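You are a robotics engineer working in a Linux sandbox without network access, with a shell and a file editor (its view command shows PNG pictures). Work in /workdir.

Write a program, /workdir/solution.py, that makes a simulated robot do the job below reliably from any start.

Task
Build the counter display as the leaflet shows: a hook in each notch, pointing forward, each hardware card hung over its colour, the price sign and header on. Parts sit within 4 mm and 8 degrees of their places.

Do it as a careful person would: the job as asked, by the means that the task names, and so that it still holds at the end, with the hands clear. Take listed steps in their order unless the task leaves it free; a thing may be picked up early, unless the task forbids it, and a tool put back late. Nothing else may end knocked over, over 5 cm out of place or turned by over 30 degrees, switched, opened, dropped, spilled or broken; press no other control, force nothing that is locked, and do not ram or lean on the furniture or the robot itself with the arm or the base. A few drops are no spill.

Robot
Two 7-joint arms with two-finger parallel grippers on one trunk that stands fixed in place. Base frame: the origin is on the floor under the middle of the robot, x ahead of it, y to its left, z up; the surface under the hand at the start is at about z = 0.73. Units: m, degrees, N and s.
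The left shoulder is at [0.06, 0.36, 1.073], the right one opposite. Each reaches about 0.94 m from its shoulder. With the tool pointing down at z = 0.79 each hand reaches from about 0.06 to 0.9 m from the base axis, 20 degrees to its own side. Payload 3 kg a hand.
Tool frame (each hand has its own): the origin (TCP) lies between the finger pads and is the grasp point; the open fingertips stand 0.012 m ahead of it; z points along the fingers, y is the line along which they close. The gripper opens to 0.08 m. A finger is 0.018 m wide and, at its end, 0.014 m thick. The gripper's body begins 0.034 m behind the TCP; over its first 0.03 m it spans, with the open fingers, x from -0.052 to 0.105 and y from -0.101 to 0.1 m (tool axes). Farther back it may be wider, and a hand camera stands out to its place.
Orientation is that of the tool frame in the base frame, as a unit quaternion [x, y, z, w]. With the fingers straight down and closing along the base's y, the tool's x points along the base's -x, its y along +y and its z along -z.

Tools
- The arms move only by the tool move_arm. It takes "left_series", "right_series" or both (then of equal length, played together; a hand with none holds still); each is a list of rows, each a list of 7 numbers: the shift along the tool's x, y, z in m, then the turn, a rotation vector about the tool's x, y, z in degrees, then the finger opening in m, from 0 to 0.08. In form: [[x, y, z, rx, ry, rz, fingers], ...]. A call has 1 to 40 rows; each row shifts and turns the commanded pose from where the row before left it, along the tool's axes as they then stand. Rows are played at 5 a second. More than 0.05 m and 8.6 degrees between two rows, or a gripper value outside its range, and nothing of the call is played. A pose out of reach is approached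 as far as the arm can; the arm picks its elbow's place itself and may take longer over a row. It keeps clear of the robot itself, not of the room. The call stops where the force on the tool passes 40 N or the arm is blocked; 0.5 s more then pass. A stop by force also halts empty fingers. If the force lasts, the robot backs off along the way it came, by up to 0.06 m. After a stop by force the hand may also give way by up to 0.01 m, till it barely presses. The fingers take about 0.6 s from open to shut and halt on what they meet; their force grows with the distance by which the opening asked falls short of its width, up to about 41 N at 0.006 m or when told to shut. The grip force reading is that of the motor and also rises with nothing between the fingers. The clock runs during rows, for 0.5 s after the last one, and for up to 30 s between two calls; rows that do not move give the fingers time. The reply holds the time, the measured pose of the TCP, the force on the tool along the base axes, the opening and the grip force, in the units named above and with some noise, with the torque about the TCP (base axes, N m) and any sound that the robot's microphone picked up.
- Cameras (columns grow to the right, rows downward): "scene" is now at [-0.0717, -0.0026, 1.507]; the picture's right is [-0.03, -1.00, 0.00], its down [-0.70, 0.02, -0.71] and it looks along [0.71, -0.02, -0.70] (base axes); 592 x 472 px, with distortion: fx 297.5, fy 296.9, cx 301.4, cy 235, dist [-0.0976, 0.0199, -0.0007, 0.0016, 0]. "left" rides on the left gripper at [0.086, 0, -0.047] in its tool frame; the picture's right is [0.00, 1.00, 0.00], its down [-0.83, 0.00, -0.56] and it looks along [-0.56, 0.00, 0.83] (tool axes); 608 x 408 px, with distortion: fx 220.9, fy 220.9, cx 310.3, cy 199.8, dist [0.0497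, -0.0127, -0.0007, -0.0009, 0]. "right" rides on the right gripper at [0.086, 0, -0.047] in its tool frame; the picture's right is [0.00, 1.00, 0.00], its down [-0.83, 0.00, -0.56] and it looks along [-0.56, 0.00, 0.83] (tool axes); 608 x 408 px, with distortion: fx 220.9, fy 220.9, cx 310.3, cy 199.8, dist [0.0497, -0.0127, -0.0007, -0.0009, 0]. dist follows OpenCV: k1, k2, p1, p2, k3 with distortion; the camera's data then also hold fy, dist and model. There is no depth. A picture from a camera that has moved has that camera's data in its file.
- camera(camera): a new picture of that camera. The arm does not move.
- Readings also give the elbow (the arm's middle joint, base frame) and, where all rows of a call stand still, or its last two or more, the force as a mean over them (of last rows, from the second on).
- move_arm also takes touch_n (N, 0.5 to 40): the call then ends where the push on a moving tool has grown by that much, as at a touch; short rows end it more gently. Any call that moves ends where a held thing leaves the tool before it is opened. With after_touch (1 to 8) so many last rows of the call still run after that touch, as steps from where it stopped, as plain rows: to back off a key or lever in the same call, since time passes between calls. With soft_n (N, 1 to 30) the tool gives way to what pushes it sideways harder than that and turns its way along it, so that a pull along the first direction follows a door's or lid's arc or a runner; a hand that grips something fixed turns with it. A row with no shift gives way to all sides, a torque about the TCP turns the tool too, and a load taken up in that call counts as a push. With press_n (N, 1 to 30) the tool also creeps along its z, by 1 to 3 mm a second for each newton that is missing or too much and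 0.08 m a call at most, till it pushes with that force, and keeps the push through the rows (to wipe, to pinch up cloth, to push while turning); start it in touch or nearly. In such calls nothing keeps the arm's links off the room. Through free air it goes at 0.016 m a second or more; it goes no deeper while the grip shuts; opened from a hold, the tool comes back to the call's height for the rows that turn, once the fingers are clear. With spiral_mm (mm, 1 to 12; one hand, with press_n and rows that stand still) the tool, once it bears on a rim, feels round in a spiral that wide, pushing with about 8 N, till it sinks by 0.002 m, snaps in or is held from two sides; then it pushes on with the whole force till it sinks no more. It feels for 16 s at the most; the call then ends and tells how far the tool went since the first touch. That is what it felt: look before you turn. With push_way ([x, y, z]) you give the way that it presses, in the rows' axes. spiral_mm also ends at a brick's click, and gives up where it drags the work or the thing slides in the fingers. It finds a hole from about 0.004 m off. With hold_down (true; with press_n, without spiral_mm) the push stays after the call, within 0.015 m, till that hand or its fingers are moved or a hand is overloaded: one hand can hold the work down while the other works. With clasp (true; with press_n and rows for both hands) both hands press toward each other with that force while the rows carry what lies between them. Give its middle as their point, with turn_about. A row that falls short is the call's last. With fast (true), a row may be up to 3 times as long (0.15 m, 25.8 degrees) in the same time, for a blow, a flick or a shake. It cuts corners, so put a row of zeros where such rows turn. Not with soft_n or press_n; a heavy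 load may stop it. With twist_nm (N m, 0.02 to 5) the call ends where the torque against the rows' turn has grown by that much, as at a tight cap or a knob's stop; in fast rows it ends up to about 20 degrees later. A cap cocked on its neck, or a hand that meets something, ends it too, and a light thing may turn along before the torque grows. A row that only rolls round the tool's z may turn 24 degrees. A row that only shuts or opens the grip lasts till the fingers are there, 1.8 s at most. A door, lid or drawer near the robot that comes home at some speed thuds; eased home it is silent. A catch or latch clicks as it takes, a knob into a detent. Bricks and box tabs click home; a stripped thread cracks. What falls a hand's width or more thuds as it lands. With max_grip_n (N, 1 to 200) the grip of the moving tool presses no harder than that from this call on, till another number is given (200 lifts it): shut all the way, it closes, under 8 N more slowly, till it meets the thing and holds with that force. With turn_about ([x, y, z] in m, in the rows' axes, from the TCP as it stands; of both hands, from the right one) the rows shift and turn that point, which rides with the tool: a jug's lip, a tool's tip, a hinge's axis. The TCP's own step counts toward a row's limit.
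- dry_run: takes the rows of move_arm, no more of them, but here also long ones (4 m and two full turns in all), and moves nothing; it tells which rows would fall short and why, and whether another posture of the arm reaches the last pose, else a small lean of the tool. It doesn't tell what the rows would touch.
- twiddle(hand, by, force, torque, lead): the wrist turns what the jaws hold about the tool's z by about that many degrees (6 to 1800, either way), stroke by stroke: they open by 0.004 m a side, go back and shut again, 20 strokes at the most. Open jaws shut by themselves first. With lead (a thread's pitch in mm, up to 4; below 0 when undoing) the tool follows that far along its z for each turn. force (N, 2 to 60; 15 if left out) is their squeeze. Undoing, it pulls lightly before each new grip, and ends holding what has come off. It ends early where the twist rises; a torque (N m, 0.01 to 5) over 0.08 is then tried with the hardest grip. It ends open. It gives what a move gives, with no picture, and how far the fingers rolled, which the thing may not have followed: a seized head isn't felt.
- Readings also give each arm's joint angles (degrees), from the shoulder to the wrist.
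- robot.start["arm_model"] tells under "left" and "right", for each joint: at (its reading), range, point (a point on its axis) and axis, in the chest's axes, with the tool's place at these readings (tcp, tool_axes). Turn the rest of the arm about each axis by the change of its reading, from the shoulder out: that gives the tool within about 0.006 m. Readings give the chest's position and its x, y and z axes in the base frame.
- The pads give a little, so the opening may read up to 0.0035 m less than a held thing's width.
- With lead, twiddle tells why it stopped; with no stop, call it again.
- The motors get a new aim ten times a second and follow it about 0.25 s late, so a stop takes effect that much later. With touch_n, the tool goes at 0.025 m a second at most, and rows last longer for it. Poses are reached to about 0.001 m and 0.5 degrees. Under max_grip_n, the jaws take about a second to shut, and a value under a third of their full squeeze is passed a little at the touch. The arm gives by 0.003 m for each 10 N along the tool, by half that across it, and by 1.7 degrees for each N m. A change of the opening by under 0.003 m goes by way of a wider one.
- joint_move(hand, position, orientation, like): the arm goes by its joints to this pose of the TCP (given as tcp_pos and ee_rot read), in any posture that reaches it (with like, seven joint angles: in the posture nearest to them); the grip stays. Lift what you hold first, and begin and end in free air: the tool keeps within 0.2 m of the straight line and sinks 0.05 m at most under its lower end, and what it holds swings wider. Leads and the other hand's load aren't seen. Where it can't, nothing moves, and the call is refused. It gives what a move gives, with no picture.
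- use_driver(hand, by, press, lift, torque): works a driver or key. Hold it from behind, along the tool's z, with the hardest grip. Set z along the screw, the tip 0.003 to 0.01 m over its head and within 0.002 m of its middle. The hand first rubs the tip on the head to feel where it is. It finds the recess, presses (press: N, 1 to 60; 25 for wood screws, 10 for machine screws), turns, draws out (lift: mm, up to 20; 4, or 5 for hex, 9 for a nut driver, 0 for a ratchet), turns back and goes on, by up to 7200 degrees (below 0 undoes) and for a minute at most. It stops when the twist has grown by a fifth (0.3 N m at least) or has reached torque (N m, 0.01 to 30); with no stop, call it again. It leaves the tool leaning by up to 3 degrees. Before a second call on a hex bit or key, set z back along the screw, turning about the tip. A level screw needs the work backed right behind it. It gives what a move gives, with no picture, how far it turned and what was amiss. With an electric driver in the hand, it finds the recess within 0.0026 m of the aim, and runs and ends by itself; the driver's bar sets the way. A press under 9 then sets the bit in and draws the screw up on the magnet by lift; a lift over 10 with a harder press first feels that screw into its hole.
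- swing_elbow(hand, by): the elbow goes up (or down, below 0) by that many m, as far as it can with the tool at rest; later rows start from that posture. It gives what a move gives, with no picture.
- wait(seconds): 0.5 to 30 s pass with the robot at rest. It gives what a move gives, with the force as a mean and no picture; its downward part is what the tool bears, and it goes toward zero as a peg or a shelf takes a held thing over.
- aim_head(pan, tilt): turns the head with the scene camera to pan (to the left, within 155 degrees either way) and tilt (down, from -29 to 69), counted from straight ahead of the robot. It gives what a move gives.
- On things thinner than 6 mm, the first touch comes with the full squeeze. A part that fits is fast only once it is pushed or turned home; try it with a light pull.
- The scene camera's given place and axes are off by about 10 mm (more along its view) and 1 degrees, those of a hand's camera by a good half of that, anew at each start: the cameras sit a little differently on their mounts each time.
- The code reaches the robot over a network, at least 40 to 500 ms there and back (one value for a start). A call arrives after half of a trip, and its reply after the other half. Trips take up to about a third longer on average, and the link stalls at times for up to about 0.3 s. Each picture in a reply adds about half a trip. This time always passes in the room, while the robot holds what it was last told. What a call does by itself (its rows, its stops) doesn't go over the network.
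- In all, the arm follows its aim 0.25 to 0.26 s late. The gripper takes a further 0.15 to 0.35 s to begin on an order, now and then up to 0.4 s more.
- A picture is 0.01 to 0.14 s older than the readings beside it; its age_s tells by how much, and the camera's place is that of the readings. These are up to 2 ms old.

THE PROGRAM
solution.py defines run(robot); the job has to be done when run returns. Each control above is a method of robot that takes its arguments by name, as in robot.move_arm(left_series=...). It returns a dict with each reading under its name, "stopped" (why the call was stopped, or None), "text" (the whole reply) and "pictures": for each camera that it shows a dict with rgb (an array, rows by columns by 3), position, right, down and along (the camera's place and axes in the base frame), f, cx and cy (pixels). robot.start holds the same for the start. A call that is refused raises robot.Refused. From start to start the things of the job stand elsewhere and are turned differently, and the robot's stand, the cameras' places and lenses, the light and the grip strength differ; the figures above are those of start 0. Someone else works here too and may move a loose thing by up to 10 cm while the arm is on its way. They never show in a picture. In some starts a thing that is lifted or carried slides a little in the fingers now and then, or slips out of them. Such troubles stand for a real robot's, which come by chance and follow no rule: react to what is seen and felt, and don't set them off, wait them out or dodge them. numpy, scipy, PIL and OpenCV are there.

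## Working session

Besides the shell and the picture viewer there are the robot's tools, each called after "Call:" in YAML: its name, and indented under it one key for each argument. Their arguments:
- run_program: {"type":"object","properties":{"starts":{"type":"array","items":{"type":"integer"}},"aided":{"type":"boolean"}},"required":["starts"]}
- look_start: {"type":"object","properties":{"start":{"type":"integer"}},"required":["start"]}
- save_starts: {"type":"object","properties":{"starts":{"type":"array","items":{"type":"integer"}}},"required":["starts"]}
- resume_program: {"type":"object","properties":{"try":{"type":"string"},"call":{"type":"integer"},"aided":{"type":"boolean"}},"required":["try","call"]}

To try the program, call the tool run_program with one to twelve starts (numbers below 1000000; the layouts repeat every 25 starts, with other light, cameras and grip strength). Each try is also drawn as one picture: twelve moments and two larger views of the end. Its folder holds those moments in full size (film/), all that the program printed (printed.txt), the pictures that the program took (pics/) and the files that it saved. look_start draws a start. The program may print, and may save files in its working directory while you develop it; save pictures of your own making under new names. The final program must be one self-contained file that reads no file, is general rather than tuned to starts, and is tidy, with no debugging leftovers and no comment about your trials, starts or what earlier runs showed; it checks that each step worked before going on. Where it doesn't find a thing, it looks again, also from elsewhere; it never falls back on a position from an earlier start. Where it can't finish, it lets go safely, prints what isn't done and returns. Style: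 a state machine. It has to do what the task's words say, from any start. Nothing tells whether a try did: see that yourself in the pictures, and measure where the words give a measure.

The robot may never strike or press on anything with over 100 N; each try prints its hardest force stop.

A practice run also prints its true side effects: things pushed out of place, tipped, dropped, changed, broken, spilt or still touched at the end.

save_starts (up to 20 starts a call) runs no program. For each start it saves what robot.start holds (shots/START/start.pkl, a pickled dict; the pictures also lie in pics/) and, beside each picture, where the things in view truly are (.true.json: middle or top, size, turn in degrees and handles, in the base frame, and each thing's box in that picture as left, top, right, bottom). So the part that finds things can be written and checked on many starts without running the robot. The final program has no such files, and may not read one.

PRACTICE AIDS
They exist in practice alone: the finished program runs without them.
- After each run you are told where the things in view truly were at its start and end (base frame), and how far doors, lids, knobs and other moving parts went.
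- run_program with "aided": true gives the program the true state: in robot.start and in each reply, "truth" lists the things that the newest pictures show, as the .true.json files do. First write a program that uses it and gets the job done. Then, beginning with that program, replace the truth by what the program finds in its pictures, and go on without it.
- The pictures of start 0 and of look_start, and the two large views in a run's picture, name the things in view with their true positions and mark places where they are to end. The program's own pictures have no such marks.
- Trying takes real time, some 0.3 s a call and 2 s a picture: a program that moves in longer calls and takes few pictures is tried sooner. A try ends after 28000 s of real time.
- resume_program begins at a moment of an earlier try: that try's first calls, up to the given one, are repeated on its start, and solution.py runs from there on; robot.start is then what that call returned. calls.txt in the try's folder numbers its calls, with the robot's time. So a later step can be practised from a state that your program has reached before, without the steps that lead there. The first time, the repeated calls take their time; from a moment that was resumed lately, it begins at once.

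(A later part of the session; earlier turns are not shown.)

View /workdir/v/a.png

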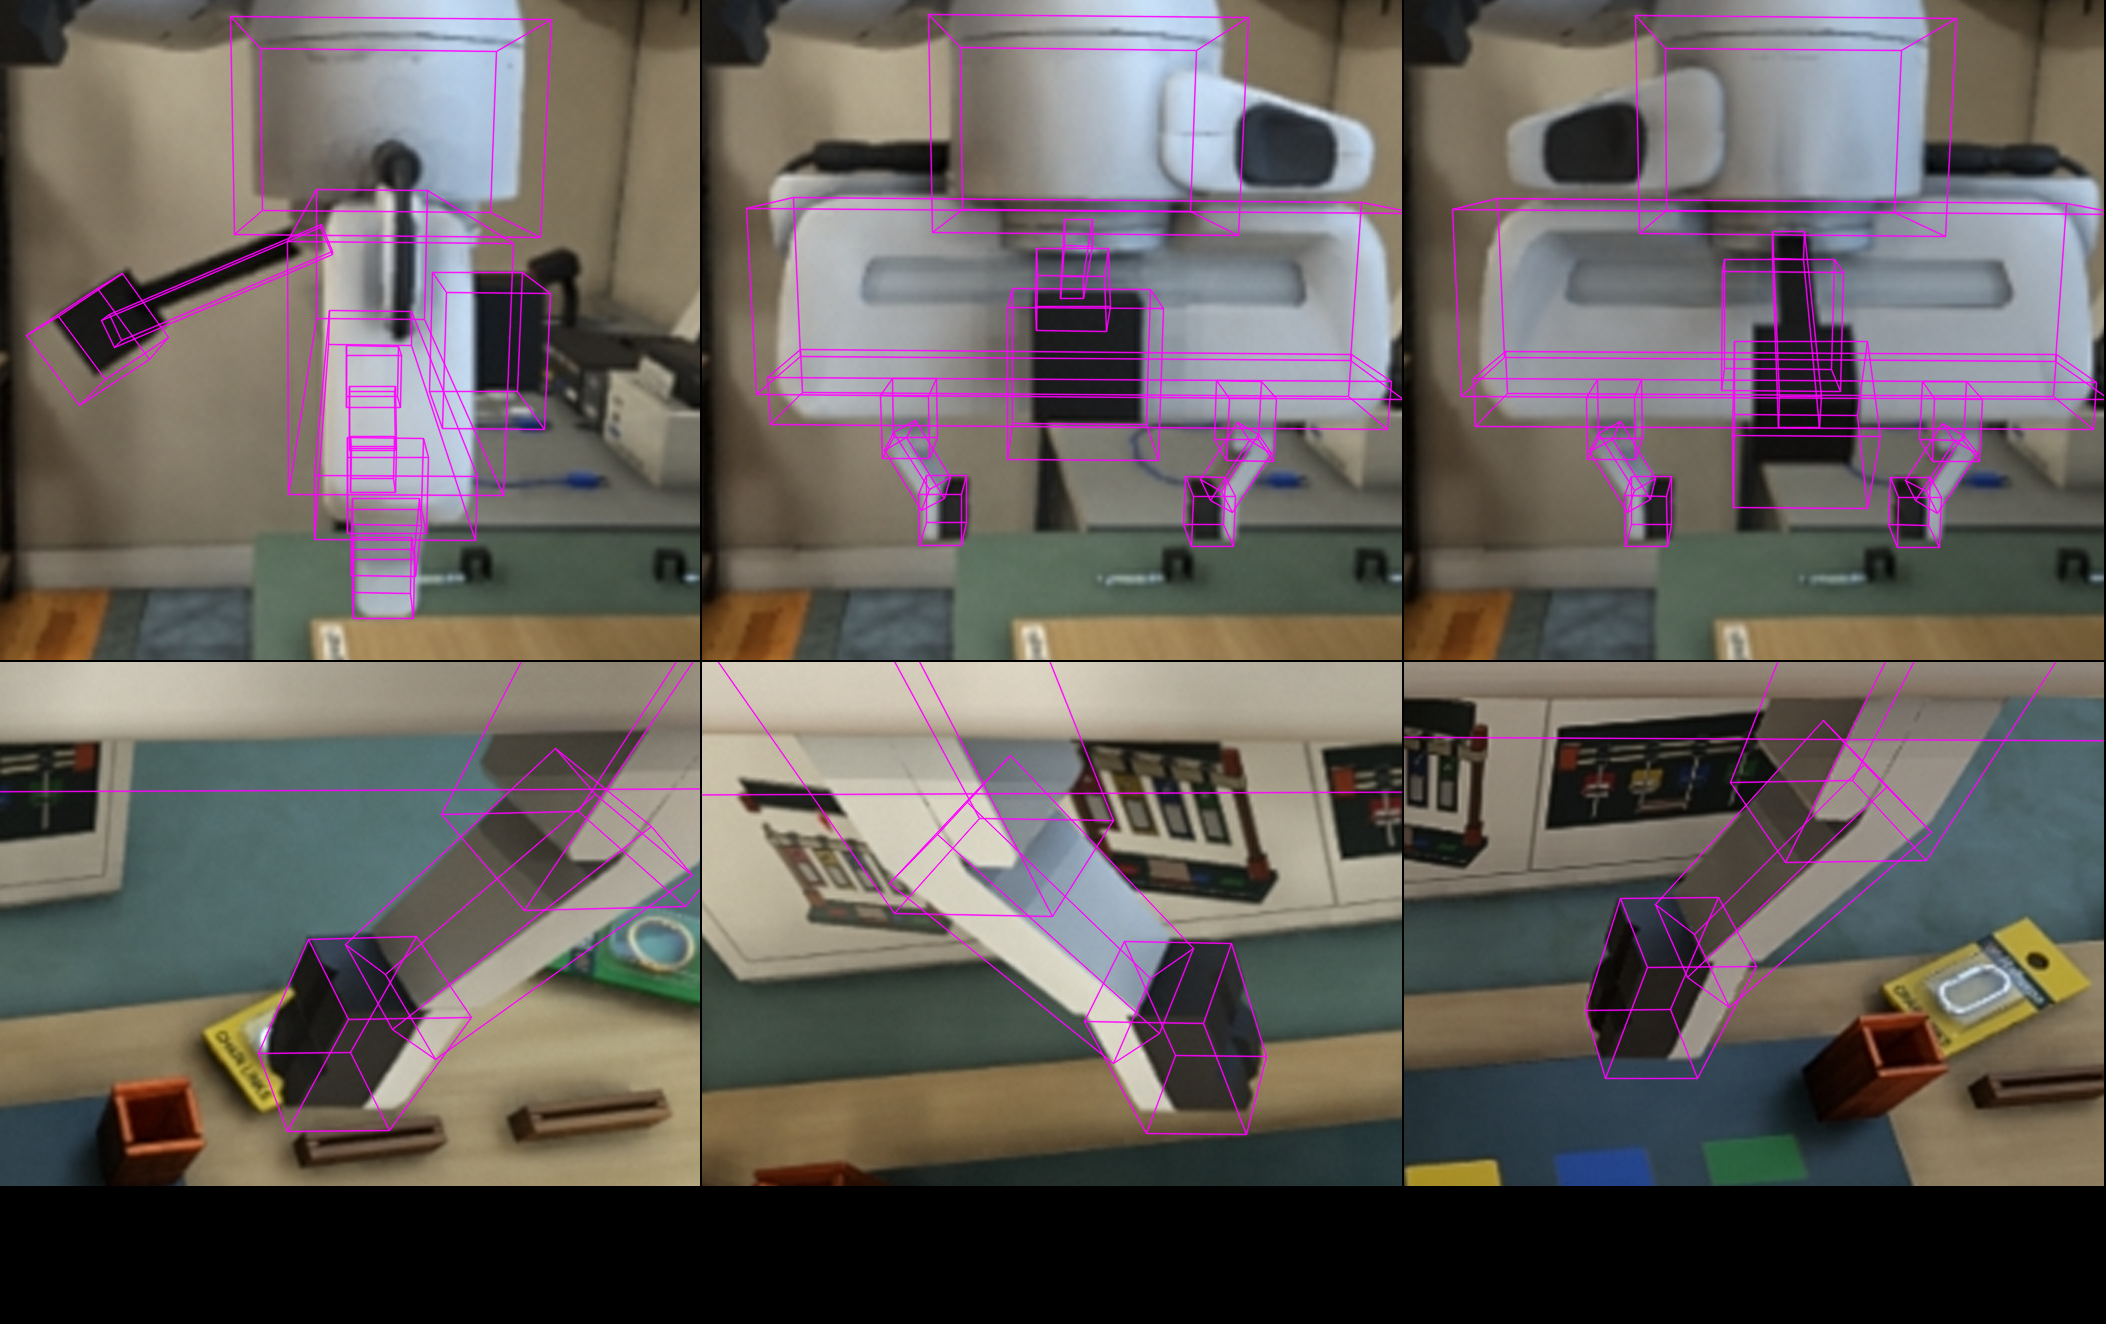

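```bash
cd /workdir; ls; wc -l src/* dev/*.py
```

```text
dev
mon.py
pics
runs
shots
solution.py
src
start0
tr.py
tr2.py
up.py
v
   96 src/a_geom.py
   71 src/b_kin.py
  154 src/c_shape.py
   91 src/e_view.py
   46 dev/ba.py
    7 dev/common.py
   47 dev/explib.py
   29 dev/kin0.py
   14 dev/m0.py
   50 dev/m1.py
  114 dev/m2.py
   20 dev/m3.py
   25 dev/t_ik.py
   27 dev/viz.py
  791 total
```

```bash
cd /workdir; cat src/a_geom.py src/b_kin.py
```

```text
import itertools

import cv2
import numpy as np
from scipy.spatial.transform import Rotation

X, Y, Z = np.eye(3)


# ---------------------------------------------------------------- rigid motions

def unit(v):
    v = np.asarray(v, float)
    return v / np.maximum(np.linalg.norm(v, axis=-1, keepdims=True), 1e-12)


def pose(position=(0, 0, 0), rotation=None):
    T = np.eye(4)
    T[:3, 3] = position
    if rotation is not None:
        T[:3, :3] = rotation
    return T


def shift(x=0.0, y=0.0, z=0.0):
    return pose((x, y, z))


def turn(axis, degrees):
    return pose(rotation=Rotation.from_rotvec(unit(axis) * np.radians(degrees)).as_matrix())


def twist(v):
    """Pose from a shift and a rotation vector."""
    return pose(v[:3], Rotation.from_rotvec(v[3:]).as_matrix())


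def untwist(T):
    return np.r_[T[:3, 3], Rotation.from_matrix(T[:3, :3]).as_rotvec()]


def inv(T):
    out = np.zeros_like(T)
    out[..., :3, :3] = np.swapaxes(T[..., :3, :3], -1, -2)
    out[..., :3, 3] = -np.einsum("...ij,...j->...i", out[..., :3, :3], T[..., :3, 3])
    out[..., 3, 3] = 1
    return out


def apply(T, points):
    return np.asarray(points) @ T[:3, :3].T + T[:3, 3]


def moved(T, offset):
    """The pose shifted along the base axes."""
    out = T.copy()
    out[..., :3, 3] += offset
    return out


def gap(A, B):
    """Distance (m) and angle (degrees) between two poses."""
    cosine = (np.trace(A[:3, :3].T @ B[:3, :3]) - 1) / 2
    return float(np.linalg.norm(A[:3, 3] - B[:3, 3])), float(np.degrees(np.arccos(np.clip(cosine, -1, 1))))


def between(A, B, share):
    rotation = Rotation.from_matrix(A[:3, :3].T @ B[:3, :3]).as_rotvec()
    return pose(A[:3, 3] + share * (B[:3, 3] - A[:3, 3]),
                A[:3, :3] @ Rotation.from_rotvec(rotation * share).as_matrix())


def angle(a, b):
    return float(np.degrees(np.arccos(np.clip(unit(a) @ unit(b), -1, 1))))


def frame(position, z, x):
    """Pose with the given z axis whose x axis is as near as possible to x."""
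    z = unit(z)
    x = unit(np.asarray(x, float) - z * (z @ x))
    return pose(position, np.column_stack([x, np.cross(z, x), z]))


def cross(a, b):
    return np.stack([a[..., 1] * b[..., 2] - a[..., 2] * b[..., 1],
                     a[..., 2] * b[..., 0] - a[..., 0] * b[..., 2],
                     a[..., 0] * b[..., 1] - a[..., 1] * b[..., 0]], -1)


def rotation_vectors(R):
    """Rotation vectors of a stack of rotation matrices."""
    v = 0.5 * np.stack([R[:, 2, 1] - R[:, 1, 2], R[:, 0, 2] - R[:, 2, 0], R[:, 1, 0] - R[:, 0, 1]], -1)
    sine = np.linalg.norm(v, axis=1)
    cosine = (np.trace(R, axis1=1, axis2=2) - 1) / 2
    return v * (np.arctan2(sine, cosine) / np.maximum(sine, 1e-9))[:, None]


# ---------------------------------------------------------------- arm kinematics

class Chain:
    """Kinematics of one arm; every method takes a stack of postures (radians)."""

    def __init__(self, model, chest):
        axes, points = [], []
        T = chest
        for axis, point, at in zip(model["axis"], model["point"], model["at"]):
            axes.append(T[:3, :3] @ unit(axis))
            points.append(apply(T, point))
            T = T @ pose(point) @ turn(axis, -at) @ pose(-np.array(point))
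        self.axes, self.points = np.array(axes), np.array(points)
        self.home = T @ pose(model["tcp"], Rotation.from_matrix(np.array(model["tool_axes"]).T).as_matrix())
        self.low, self.high = np.radians(model["range"]).T
        self.shoulder = self.points[1]
        self.skew = np.array([np.cross(np.eye(3), a) for a in self.axes])
        self.skew2 = self.skew @ self.skew

    def links(self, Q):
        """Displacement of each link from the zero posture."""
        R = np.eye(3) + np.sin(Q)[..., None, None] * self.skew + (1 - np.cos(Q))[..., None, None] * self.skew2
        T = np.zeros(Q.shape + (4, 4))
        T[..., :3, :3] = R
        T[..., :3, 3] = self.points - np.einsum("nkij,kj->nki", R, self.points)
        T[..., 3, 3] = 1
        for k in range(1, 7):
            T[:, k] = T[:, k - 1] @ T[:, k]
        return T

    def tool(self, Q):
        return self.links(Q)[:, 6] @ self.home

    def margin(self, Q):
        """Least distance of any joint from its stop, in degrees."""
        return np.degrees(np.minimum(Q - self.low, self.high - Q).min(axis=-1))

    def solve(self, targets, seeds, rounds=40):
        """Postures near the seeds that reach the targets, and which of them do."""
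        Q = np.array(seeds, float)
        targets = np.broadcast_to(targets, (len(Q), 4, 4))
        low, high = self.low + np.radians(5), self.high - np.radians(5)
        low[3] = np.radians(35)
        lever = 0.25
        live = np.arange(len(Q))
        reached = np.zeros(len(Q), bool)
        for _ in range(rounds):
            q = Q[live] = np.clip(Q[live], low, high)
            L = self.links(q)
            T = L[:, 6] @ self.home
            spin = rotation_vectors(targets[live, :3, :3] @ T[:, :3, :3].transpose(0, 2, 1))
            error = np.hstack([targets[live, :3, 3] - T[:, :3, 3], lever * spin])
            size = np.linalg.norm(error, axis=1)
            reached[live] = size < 2e-4
            going = size >= 2e-4
            if not going.any():
                break
            live, q, L, T, error, size = (a[going] for a in (live, q, L, T, error, size))
            axes = np.einsum("nkij,kj->nki", L[..., :3, :3], self.axes)
            points = np.einsum("nkij,kj->nki", L[..., :3, :3], self.points) + L[..., :3, 3]
            J = np.concatenate([cross(axes, T[:, None, :3, 3] - points), lever * axes], 2)
            damping = (1e-5 + 0.05 * size ** 2)[:, None, None] * np.eye(6)
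            free = np.ones_like(q)
            for _ in range(2):
                W = J * free[..., None]
                step = (W @ np.linalg.solve(W.transpose(0, 2, 1) @ W + damping, error[..., None]))[..., 0]
                free = free * ~(((q <= low) & (step < 0)) | ((q >= high) & (step > 0)))
            Q[live] = q + step * np.minimum(1, 0.5 / np.maximum(np.abs(step).max(1, keepdims=True), 1e-9))
        return Q, reached
```

```bash
cd /workdir; cat src/c_shape.py src/e_view.py
```

```text
# ---------------------------------------------------------------- solids

def box(x, y, z):
    """Middle and half size (m) of a box given by its extents in mm; one number means plus and minus."""
    spans = np.array([(-s, s) if np.isscalar(s) else sorted(s) for s in (x, y, z)]) / 1000
    return spans.mean(1), (spans[:, 1] - spans[:, 0]) / 2


def tube(x, y, outer, inner, z):
    """The four walls of an upright rectangular tube; half sizes in mm."""
    (ox, oy), (ix, iy) = outer, inner
    return [box((x + s * ix, x + s * ox), (y - oy, y + oy), z) for s in (-1, 1)] + \
           [box((x - ox, x + ox), (y + s * iy, y + s * oy), z) for s in (-1, 1)]


def outline(x, y, z):
    """The four sides of a level rectangle; extents in mm."""
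    corners = np.array([(x[0], y[0], z), (x[1], y[0], z), (x[1], y[1], z), (x[0], y[1], z)]) / 1000
    return list(zip(corners, np.roll(corners, 1, 0)))


def along(a, b, spacing):
    count = max(1, round(np.linalg.norm(b - a) / spacing))
    return a + (b - a) * (np.arange(count)[:, None] + 0.5) / count


class Boxes:
    """A set of boxes in the base frame, for distances and lines of sight."""

    def __init__(self, poses=(), halves=()):
        self.poses = np.array(poses, float).reshape(-1, 4, 4)
        self.halves = np.array(halves, float).reshape(-1, 3)

    def __add__(self, other):
        return Boxes(np.concatenate([self.poses, other.poses]), np.concatenate([self.halves, other.halves]))

    def __len__(self):
        return len(self.halves)

    def only(self, which):
        return Boxes(self.poses[which], self.halves[which])

    def grown(self, by):
        return Boxes(self.poses, self.halves + by)

    def carried(self, T):
        return Boxes(T @ self.poses, self.halves)

    def corners(self):
        signs = np.array(list(itertools.product((-1, 1), repeat=3)))
        return (signs * self.halves[:, None]) @ self.poses[:, :3, :3].transpose(0, 2, 1) + self.poses[:, None, :3, 3]

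    def local(self, points):
        """Each point in the frame of each box: (points, boxes, 3)."""
        R = self.poses[:, :3, :3]
        flat = points @ R.transpose(1, 0, 2).reshape(3, -1)
        return flat.reshape(len(points), -1, 3) - np.einsum("bi,bij->bj", self.poses[:, :3, 3], R)

    def distances(self, points):
        """Signed distance of each point from each box."""
        d = np.abs(self.local(points)) - self.halves
        out = np.maximum(d, 0)
        deepest = np.maximum(np.maximum(d[..., 0], d[..., 1]), d[..., 2])
        return np.sqrt(np.einsum("pbi,pbi->pb", out, out)) + np.minimum(deepest, 0)

    def distance(self, points):
        return self.distances(points).min(1) if len(self) else np.ones(len(points))

    def hide(self, points, eye):
        """Which points lie behind a box as seen from the eye."""
        if not len(self) or not len(points):
            return np.zeros(len(points), bool)
        start = self.local(points)
        way = self.local(eye[None]) - start
        way[np.abs(way) < 1e-9] = 1e-9
        a, b = (-self.halves - start) / way, (self.halves - start) / way
        enter, leave = np.minimum(a, b).max(2), np.maximum(a, b).min(2)
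        return ((enter < leave) & (leave > 0) & (enter < 1)).any(1)


class Shape:
    """A rigid thing made of boxes and round rods, with printed lines on it.

    It holds points on its edges (with their tangents) and on its skin (with their normals)."""

    def __init__(self, boxes, lines=(), rods=(), clear=(), spacing=0.003, skin=0.004):
        self.opaque = Boxes([pose(m) for m, _ in boxes], [h for _, h in boxes])
        self.solid = self.opaque + Boxes([pose(m) for m, _ in clear], [h for _, h in clear])
        self.rods = [(np.array(a) / 1000, np.array(b) / 1000, r / 1000) for a, b, r in rods]
        for a, b, r in self.rods:
            self.solid += Boxes([frame((a + b) / 2, b - a, Y)], [(r, r, np.linalg.norm(b - a) / 2)])
        edges = [self.box_edges(m, h, spacing) for m, h in boxes]
        edges = np.concatenate(edges) if edges else np.zeros((0, 7))
        edges = [edges[np.unique(np.round(edges / 1e-4), axis=0, return_index=True)[1]]]
        rims = [(a, b, s * r) for a, b, r in self.rods for s in (-1, 1)]
        for a, b, r in [(a, b, 0) for a, b in lines] + rims:
            points = along(a, b, min(spacing, 0.003))
            edges.append(np.c_[points, np.tile(unit(b - a), (len(points), 1)), np.full(len(points), r)])
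        edges = np.concatenate(edges)
        self.points, self.tangents, self.radii = edges[:, :3], edges[:, 3:6], edges[:, 6]
        self.skin, self.normals, self.areas = self.faces(skin)
        corners = self.solid.corners().reshape(-1, 3)
        self.low, self.high = corners.min(0), corners.max(0)
        self.middle = (self.low + self.high) / 2

    def box_edges(self, middle, half, spacing):
        """Points on those edges of one box that are also edges of the whole."""
        found = []
        for k in range(3):
            t, u, v = np.roll(np.eye(3), -k, 0)
            for su, sv in itertools.product((-1, 1), repeat=2):
                corner = middle + half * (su * u + sv * v)
                points = along(corner - half * t, corner + half * t, spacing)
                filled = sum(self.opaque.distance(points + 5e-5 * (a * u + b * v)) < 1e-9
                             for a, b in itertools.product((-1, 1), repeat=2))
                points = points[filled % 2 == 1]
                found.append(np.c_[points, np.tile(t, (len(points), 1)), np.zeros(len(points))])
        return np.concatenate(found)

    def faces(self, spacing):
        found = []
        for T, half in zip(self.solid.poses, self.solid.halves):
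            for k, sign in itertools.product(range(3), (-1, 1)):
                n, u, v = np.roll(np.eye(3), -k, 0)
                us, vs = along(-half * u, half * u, spacing), along(-half * v, half * v, spacing)
                points = apply(T, (us[:, None] + vs).reshape(-1, 3) + sign * half * n)
                normal = T[:3, :3] @ (sign * n)
                area = 4 * (half @ u) * (half @ v) / len(points)
                points = points[self.solid.distance(points + 1e-4 * normal) > 0]
                found.append(np.c_[points, np.tile(normal, (len(points), 1)), np.full(len(points), area)])
        found = np.concatenate(found)
        return found[:, :3], found[:, 3:6], found[:, 6]


def finger_boxes(opening):
    """Both fingers in the tool frame."""
    poses, halves = [], []
    for side in (-1, 1):
        pad = opening * 500
        for y, z, tilt, half in ((7.3, 3.3, 0, (9, 7.3, 9.2)), (15.9, -13.3, 30, (9.5, 4.5, 12.5)),
                                 (18.5, -30.6, 0, (11, 8, 11))):
            poses.append(shift(0, side * (pad + y) / 1000, z / 1000) @ turn(X, side * tilt))
            halves.append(np.array(half) / 1000)
    return Boxes(poses, halves)


def boxes_of(*boxes):
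    return Boxes([pose(m) for m, _ in boxes], [h for _, h in boxes])


PALM = boxes_of(box(19, 101, (-50, -34)), box(25, 103, (-105, -46)))
PALM_EXTRAS = boxes_of(box((-53, -20), 22, (-80, -35)), box(44, 44, (-160, -100)))


# ---------------------------------------------------------------- pictures and edge fitting

class View:
    """One picture with its camera; `lens` holds the correction of the camera's given place."""

    def __init__(self, picture, lens, blockers=Boxes()):
        self.rgb = np.ascontiguousarray(picture["rgb"][..., :3])
        self.height, self.width = self.rgb.shape[:2]
        self.focus = np.array([picture["f"], picture.get("fy", picture["f"])])
        self.centre = np.array([picture["cx"], picture["cy"]])
        self.dist = np.array(picture.get("dist", np.zeros(5)), float)
        axes = np.column_stack([picture["right"], picture["down"], picture["along"]])
        self.given = pose(picture["position"], Rotation.from_matrix(axes).as_matrix())
        self.lens, self.blockers = lens, blockers
        self.tone = np.sqrt(cv2.GaussianBlur(self.rgb.astype(np.float32), (0, 0), 0.5) + 4)

    @property
    def camera(self):
        return self.given @ self.lens.correction

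    @property
    def eye(self):
        return self.camera[:3, 3]

    def project(self, points):
        """Pixels of points in the base frame, and which of them fall inside the picture."""
        C = self.camera
        local = (points - C[:3, 3]) @ C[:3, :3]
        depth = np.maximum(local[..., 2], 1e-3)
        x, y = local[..., 0] / depth, local[..., 1] / depth
        k1, k2, p1, p2, k3 = self.dist
        r2 = np.minimum(x * x + y * y, 3.5)
        radial = 1 + r2 * (k1 + r2 * (k2 + r2 * k3))
        u = (x * radial + 2 * p1 * x * y + p2 * (r2 + 2 * x * x)) * self.focus[0] + self.centre[0]
        v = (y * radial + 2 * p2 * x * y + p1 * (r2 + 2 * y * y)) * self.focus[1] + self.centre[1]
        inside = (local[..., 2] > 0.015) & (u > 2) & (v > 2) & (u < self.width - 3) & (v < self.height - 3)
        return np.stack([u, v], -1), inside

    def rays(self, pixels):
        matrix = np.array([[self.focus[0], 0, self.centre[0]], [0, self.focus[1], self.centre[1]], [0, 0, 1]])
        flat = cv2.undistortPoints(np.asarray(pixels, float).reshape(-1, 1, 2), matrix, self.dist)[:, 0]
        return unit(np.c_[flat, np.ones(len(flat))] @ self.camera[:3, :3].T)

    def on_level(self, pixels, z):
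        rays = self.rays(pixels)
        return self.eye + rays * ((z - self.eye[2]) / np.minimum(rays[:, 2], -1e-3))[:, None]

    def seen_edges(self, shape, T, blockers):
        """Points on the edges of a placed shape that this view shows, with their tangents."""
        points, tangents = apply(T, shape.points), shape.tangents @ T[:3, :3].T
        across = cross(tangents, unit(points - self.eye))
        points = points + unit(across) * shape.radii[:, None]
        keep = self.project(points)[1] & (np.linalg.norm(across, axis=1) > 0.3)
        points, tangents = points[keep], tangents[keep]
        hidden = (shape.opaque.carried(T).grown(-1e-4) + self.blockers + blockers).hide(points, self.eye)
        return points[~hidden], tangents[~hidden]

    def match(self, points, tangents, reach):
        """Search across each projected edge for a step in colour, up to `reach` pixels away.

        Gives the step's offset (pixels), its strength, and the offset's change with the point's place."""
        pixels = self.project(points)[0]
        slopes = np.stack([(self.project(points + 1e-5 * e)[0] - pixels) / 1e-5 for e in np.eye(3)], -1)
        way = unit(np.einsum("nij,nj->ni", slopes, tangents))
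        normal = np.c_[-way[:, 1], way[:, 0]]
        steps = np.arange(-np.ceil(2 * reach) - 3, np.ceil(2 * reach) + 4) / 2
        profile = 0
        for side in (-1, 0, 1):
            at = (pixels[:, None] + side * way[:, None] + steps[:, None] * normal[:, None]).astype(np.float32)
            profile = profile + cv2.remap(self.tone, at, None, cv2.INTER_CUBIC, borderMode=cv2.BORDER_REPLICATE) / 3
        change = np.linalg.norm(profile[:, 2:] - profile[:, :-2], axis=2)
        left, mid, right = change[:, :-2], change[:, 1:-1], change[:, 2:]
        steps = steps[2:-2]
        merit = np.where((mid >= left) & (mid > right), mid, 0) * np.exp(-(steps / reach) ** 2)
        best = (np.arange(len(points)), merit.argmax(1))
        left, mid, right = left[best], mid[best], right[best]
        offset = steps[best[1]] + 0.25 * np.clip((right - left) / np.maximum(2 * mid - left - right, 1e-6), -1, 1)
        return offset, np.where(merit[best] > 0, mid, 0), np.einsum("ni,nij->nj", normal, slopes)


class Lens:
    """How a camera truly sits, relative to the place that its pictures give."""

    def __init__(self):
        self.correction = np.eye(4)


def edge_weights(offset, strength, reach):
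    return strength ** 2 / (strength ** 2 + 0.8 ** 2) / (1 + (offset / (0.3 * reach)) ** 2)
```

```bash
cd /workdir; cat dev/common.py dev/explib.py dev/viz.py dev/m1.py; cat tr.py
```

```text
import sys,glob,pickle,re,json,time
def load_src(*names):
    g={}
    for f in sorted(glob.glob('/workdir/src/*.py')):
        if not names or f.split('/')[-1][0] in names:
            exec(compile(open(f).read(),f,'exec'),g)
    return g
import sys; sys.path.insert(0,'/workdir/dev')
from common import *
globals().update(load_src('a','b'))
def tool(p,pitch=0,yaw=0,roll=0): return pose(p)@turn(Z,yaw)@turn(Y,-pitch)@turn(Y,180)@turn(Z,roll)
CAM=frame((0.086,0,-0.047),(-0.5619,0,0.8272),(0,1,0))
def viewpose(target,dist,pitch,yaw,lean=0):
    T=turn(Z,yaw)@turn(X,lean)@tool((0,0,0),pitch)
    c=T@CAM
    return moved(T,np.array(target)-dist*c[:3,2]-c[:3,3])
class Ex:
    def __init__(s,robot):
        s.robot=robot; s.r=robot.start; s.log=[]; s.t0=time.time()
        st=pickle.load(open('/workdir/shots/3/start.pkl','rb'))
        s.C={h:Chain(st['arm_model'][h],pose(st['chest position'],np.array(st['chest axes']).T)) for h in ('left','right')}
        s.cmd={h:s.T(h) for h in s.C}; s.g={h:s.r[h+'_grip_width'] for h in s.C}
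        s.g={h:min(0.08,max(0,v)) for h,v in s.g.items()}
    def T(s,h): return pose(s.r[h+'_tcp_pos'],Rotation.from_quat(s.r[h+'_ee_rot']).as_matrix())
    def q(s,h): return np.radians(s.r[h+'_joint angles'])
    def rep(s,tag,h,T,t):
        e=untwist(inv(T)@s.T(h)); 
        print(tag,h,'t=%.1f real %.1f'%(s.r['t'],time.time()-t),'err',np.round((s.T(h)[:3,3]-T[:3,3])*1000,1),np.round(np.degrees(e[3:]),2),s.r['stopped'],s.r[h+'_joint angles'],'F',s.r[h+'_ft_force'],'w',s.r[h+'_grip_width'],s.r[h+'_grasp_force'])
    def go(s,h,T,g=None,step=0.04,still=0,**kw):
        if g is not None: s.g[h]=g
        A=s.cmd[h]; d,a=gap(A,T); n=int(max(1,np.ceil(d/step),np.ceil(a/8)))
        rows=[]
        for i in range(n):
            v=untwist(inv(between(A,T,i/n))@between(A,T,(i+1)/n))
            rows.append([*map(float,v[:3]),*map(float,np.degrees(v[3:])),s.g[h]])
        rows+=[[0,0,0,0,0,0,s.g[h]]]*still
        t=time.time(); s.r=s.robot.move_arm(**{h+'_series':rows},**kw); s.rep('go',h,T,t)
        s.cmd[h]=T if not s.r['stopped'] else s.T(h)
    def jm(s,h,T,like=None):
        if like is None:
            Q,ok=s.C[h].solve(T,[s.q(h)],80); like=np.degrees(Q[0])
            if not ok[0]: print('no ik'); return False
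        t=time.time()
        try:
            s.r=s.robot.joint_move(hand=h,position=T[:3,3].tolist(),orientation=Rotation.from_matrix(T[:3,:3]).as_quat().tolist(),like=list(map(float,like)))
        except s.robot.Refused as e:
            print('refused',e); return False
        s.rep('jm',h,T,t); print('     like',np.round(like,1)); s.cmd[h]=T; return True
    def wait(s,h,sec=0.5):
        t=time.time(); s.r=s.robot.wait(seconds=sec); s.rep('wait',h,s.cmd[h],t)
    def snap(s,h,tag=''):
        r=s.robot.camera(camera=h); s.log.append(dict(hand=h,tag=tag,pic=r['pictures'][h],truth=r.get('truth'),r={k:v for k,v in s.r.items() if k not in('pictures','truth')}))
        print('snap',len(s.log)-1,h,tag)
    def save(s): pickle.dump(s.log,open('log.pkl','wb')); print('real total',time.time()-s.t0)
import cv2,numpy as np
def overlay(view,items,scale=3,crop=None,rot=True,blockers=None,Boxes=None):
    im=cv2.resize(view.rgb[...,::-1],None,fx=scale,fy=scale,interpolation=cv2.INTER_CUBIC)
    im=(255*(im/255.)**0.75).astype(np.uint8)
    allp=[]
    for sh,T in items:
        p,t=view.seen_edges(sh,T,blockers if blockers is not None else type(view.blockers)())
        if not len(p): continue
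        uv=(view.project(p)[0]+0.5)*scale-0.5; allp.append(uv)
        for u,v in uv: cv2.circle(im,(int(round(u*16)),int(round(v*16))),14,(255,0,255),-1,cv2.LINE_AA,4)
    if crop is not None:
        if isinstance(crop,tuple) and len(crop)==3:
            c=(view.project(np.array([crop[0]],float))[0][0]+0.5)*scale; w,h=crop[1:]
        else:
            w,h=crop; c=np.concatenate(allp).mean(0) if allp else np.array(im.shape[1::-1])/2
        im=cv2.getRectSubPix(im,(w,h),(float(round(c[0]))-0.5*(1-w%2),float(round(c[1]))-0.5*(1-h%2)))
    return np.ascontiguousarray(im[::-1,::-1]) if rot else im
def mont(ims,cols,out):
    H=max(i.shape[0] for i in ims);W=max(i.shape[1] for i in ims)
    ims=[np.pad(i,((0,H-i.shape[0]+2),(0,W-i.shape[1]+2),(0,0))) for i in ims]
    while len(ims)%cols: ims.append(np.zeros_like(ims[0]))
    cv2.imwrite(out,np.vstack([np.hstack(ims[i:i+cols]) for i in range(0,len(ims),cols)]))
def ortho(view,x,y,z,res=0.0005):
    xs=np.arange(x[1],x[0],-res);ys=np.arange(y[1],y[0],-res)
    P=np.stack([*np.meshgrid(xs,ys,indexing='ij'),np.full((len(xs),len(ys)),z)],-1)
    uv,ok=view.project(P)
    return cv2.remap(view.rgb[...,::-1].copy(),uv.astype(np.float32),None,cv2.INTER_CUBIC)*ok[...,None].astype(np.uint8)
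from common import *
from viz import *
globals().update(load_src('a','b','c','e'))
from scipy.optimize import least_squares
np.set_printoptions(precision=2,suppress=True,linewidth=150)
L=pickle.load(open('/workdir/runs/005_start3/log.pkl','rb'))
lens={h:Lens() for h in('left','right','scene')}
def mk(l):
    h=l['hand']
    if h=='scene': return View(l['pic'],lens[h])
    T=pose(l['r'][h+'_tcp_pos'],Rotation.from_quat(l['r'][h+'_ee_rot']).as_matrix())
    return View(l['pic'],lens[h],(finger_boxes(0.08).grown(0.002)+PALM.grown(0.004)).carried(T))
V=[mk(l) for l in L]
B=shift(0.725,-0.03,0.74)
P0=dict(bx=160,by=430,bt=10,px0=7,px1=117,py=170,pz=12,so=14,si=10,sz=52,sx=100,sy=150,slx=28,slox=7,sloy=40,slix=2.5,sliy=36,slz=20,
  pax=58,paw=11,pal=21,pa1=34,pa2=102,ho=16,hi=10,hz=22,hx=100,h1=240,h2=320,c1x=-12,c2x=83,c1y=-250,c2y=-338,cox=6,coy=29,cix=1.8,ciy=24,cz=8,prx=-100,pry=-300,prox=6,proy=40,prix=2.5,priy=36,prz=8,
  kx=-60,kw=24,ky=64,kl=5,kz=11)
def fixtures(p):
    g=type('P',(),p)
    boxes=[box(g.bx,g.by,(-g.bt,0)),box((g.px0,g.px1),g.py,(0,g.pz))]
    for s in(-1,1): boxes+=tube(g.sx,s*g.sy,(g.so,g.so),(g.si,g.si),(g.pz,g.sz))
    boxes+=tube(g.slx,0,(g.slox,g.sloy),(g.slix,g.sliy),(g.pz,g.slz))
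    for y in(g.h1,g.h2): boxes+=tube(g.hx,y,(g.ho,g.ho),(g.hi,g.hi),(0,g.hz))
    for x in(g.c1x,g.c2x):
        for y in(g.c1y,g.c2y): boxes+=tube(x,y,(g.cox,g.coy),(g.cix,g.ciy),(0,g.cz))
    boxes+=tube(g.prx,g.pry,(g.prox,g.proy),(g.prix,g.priy),(0,g.prz))
    for s in(-1,1): boxes+=[box((g.kx-g.kw,g.kx+g.kw),(s*g.ky-g.kl,s*g.ky+g.kl),(0,g.kz))]
    lines=[]
    for y in(g.pa2,g.pa1,-g.pa1,-g.pa2): lines+=outline((g.pax-g.paw,g.pax+g.paw),(y-g.pal,y+g.pal),g.pz+0.11)
    return dict(boxes=boxes,lines=lines)
if __name__=='__main__':
    obs=[]
    for i in list(range(6))+list(range(17,22)):
        v=V[i]; hsv=cv2.cvtColor(v.rgb,cv2.COLOR_RGB2HSV).astype(int); H,S,Vv=hsv.transpose(2,0,1)
        for k,m in enumerate([((H<5)|(H>170))&(S>150),(H>20)&(H<32)&(S>170),(H>105)&(H<125)&(S>160)&(Vv>80),(H>55)&(H<78)&(S>120)]):
            P=apply(B,np.array([[0.058,[0.102,0.034,-0.034,-0.102][k],0.012]]))
            uv,ok=v.project(P)
            if not ok[0] or v.blockers.grown(0.008).hide(P,v.eye)[0]: continue
            n,lab,st,c=cv2.connectedComponentsWithStats(m.astype(np.uint8))
            d=np.linalg.norm(c-uv,axis=1)+1000*(st[:,4]<120); d[0]=1e9; j=d.argmin()
            if d[j]<30: obs.append((i,k,c[j]))
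    print(len(obs))
    def res(x):
        lens['left'].correction=twist(x[:6]);lens['right'].correction=twist(x[6:12])
        return np.concatenate([V[i].project(apply(B,np.array([[x[12],[3,1,-1,-3][k]*x[13],x[14]]])))[0][0]-c for i,k,c in obs])
    r=least_squares(res,np.r_[np.zeros(12),0.058,0.034,0.012],loss='soft_l1',f_scale=0.3,x_scale=0.01)
    print(np.median(abs(res(r.x))),r.x[:12].reshape(2,6)*[1000,1000,1000,57.3,57.3,57.3],r.x[12:]*1000)
    pickle.dump({h:lens[h].correction for h in lens},open('/workdir/dev/he005.pkl','wb'))
    sh=Shape(**fixtures(P0))
    mont([overlay(V[3],[(sh,B)],3)[100:1050],overlay(V[19],[(sh,B)],3)[100:1000]],1,'/workdir/v/a.png')
import json,sys,glob
def truth(s):
    out={}
    L=[]
    for c in ['scene','left','right']:
        for t in json.load(open(f'shots/{s}/pics/000_{c}.true.json'))['things']:
            k=(t['name'],tuple(t['centre']))
            if k not in out: out[k]=t
    return list(out.values())
if __name__=='__main__':
    for s in map(int,sys.argv[1:]):
        print('---',s)
        for t in sorted(truth(s),key=lambda t:t['name']):
            print(t['name'][:22].ljust(22),t['centre'],t['size'],t['yaw'],t['tilt'],t['foot_top_z'],{k:v for k,v in t.items() if k not in ('name','centre','size','yaw','tilt','foot_top_z','box')} or '')
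```

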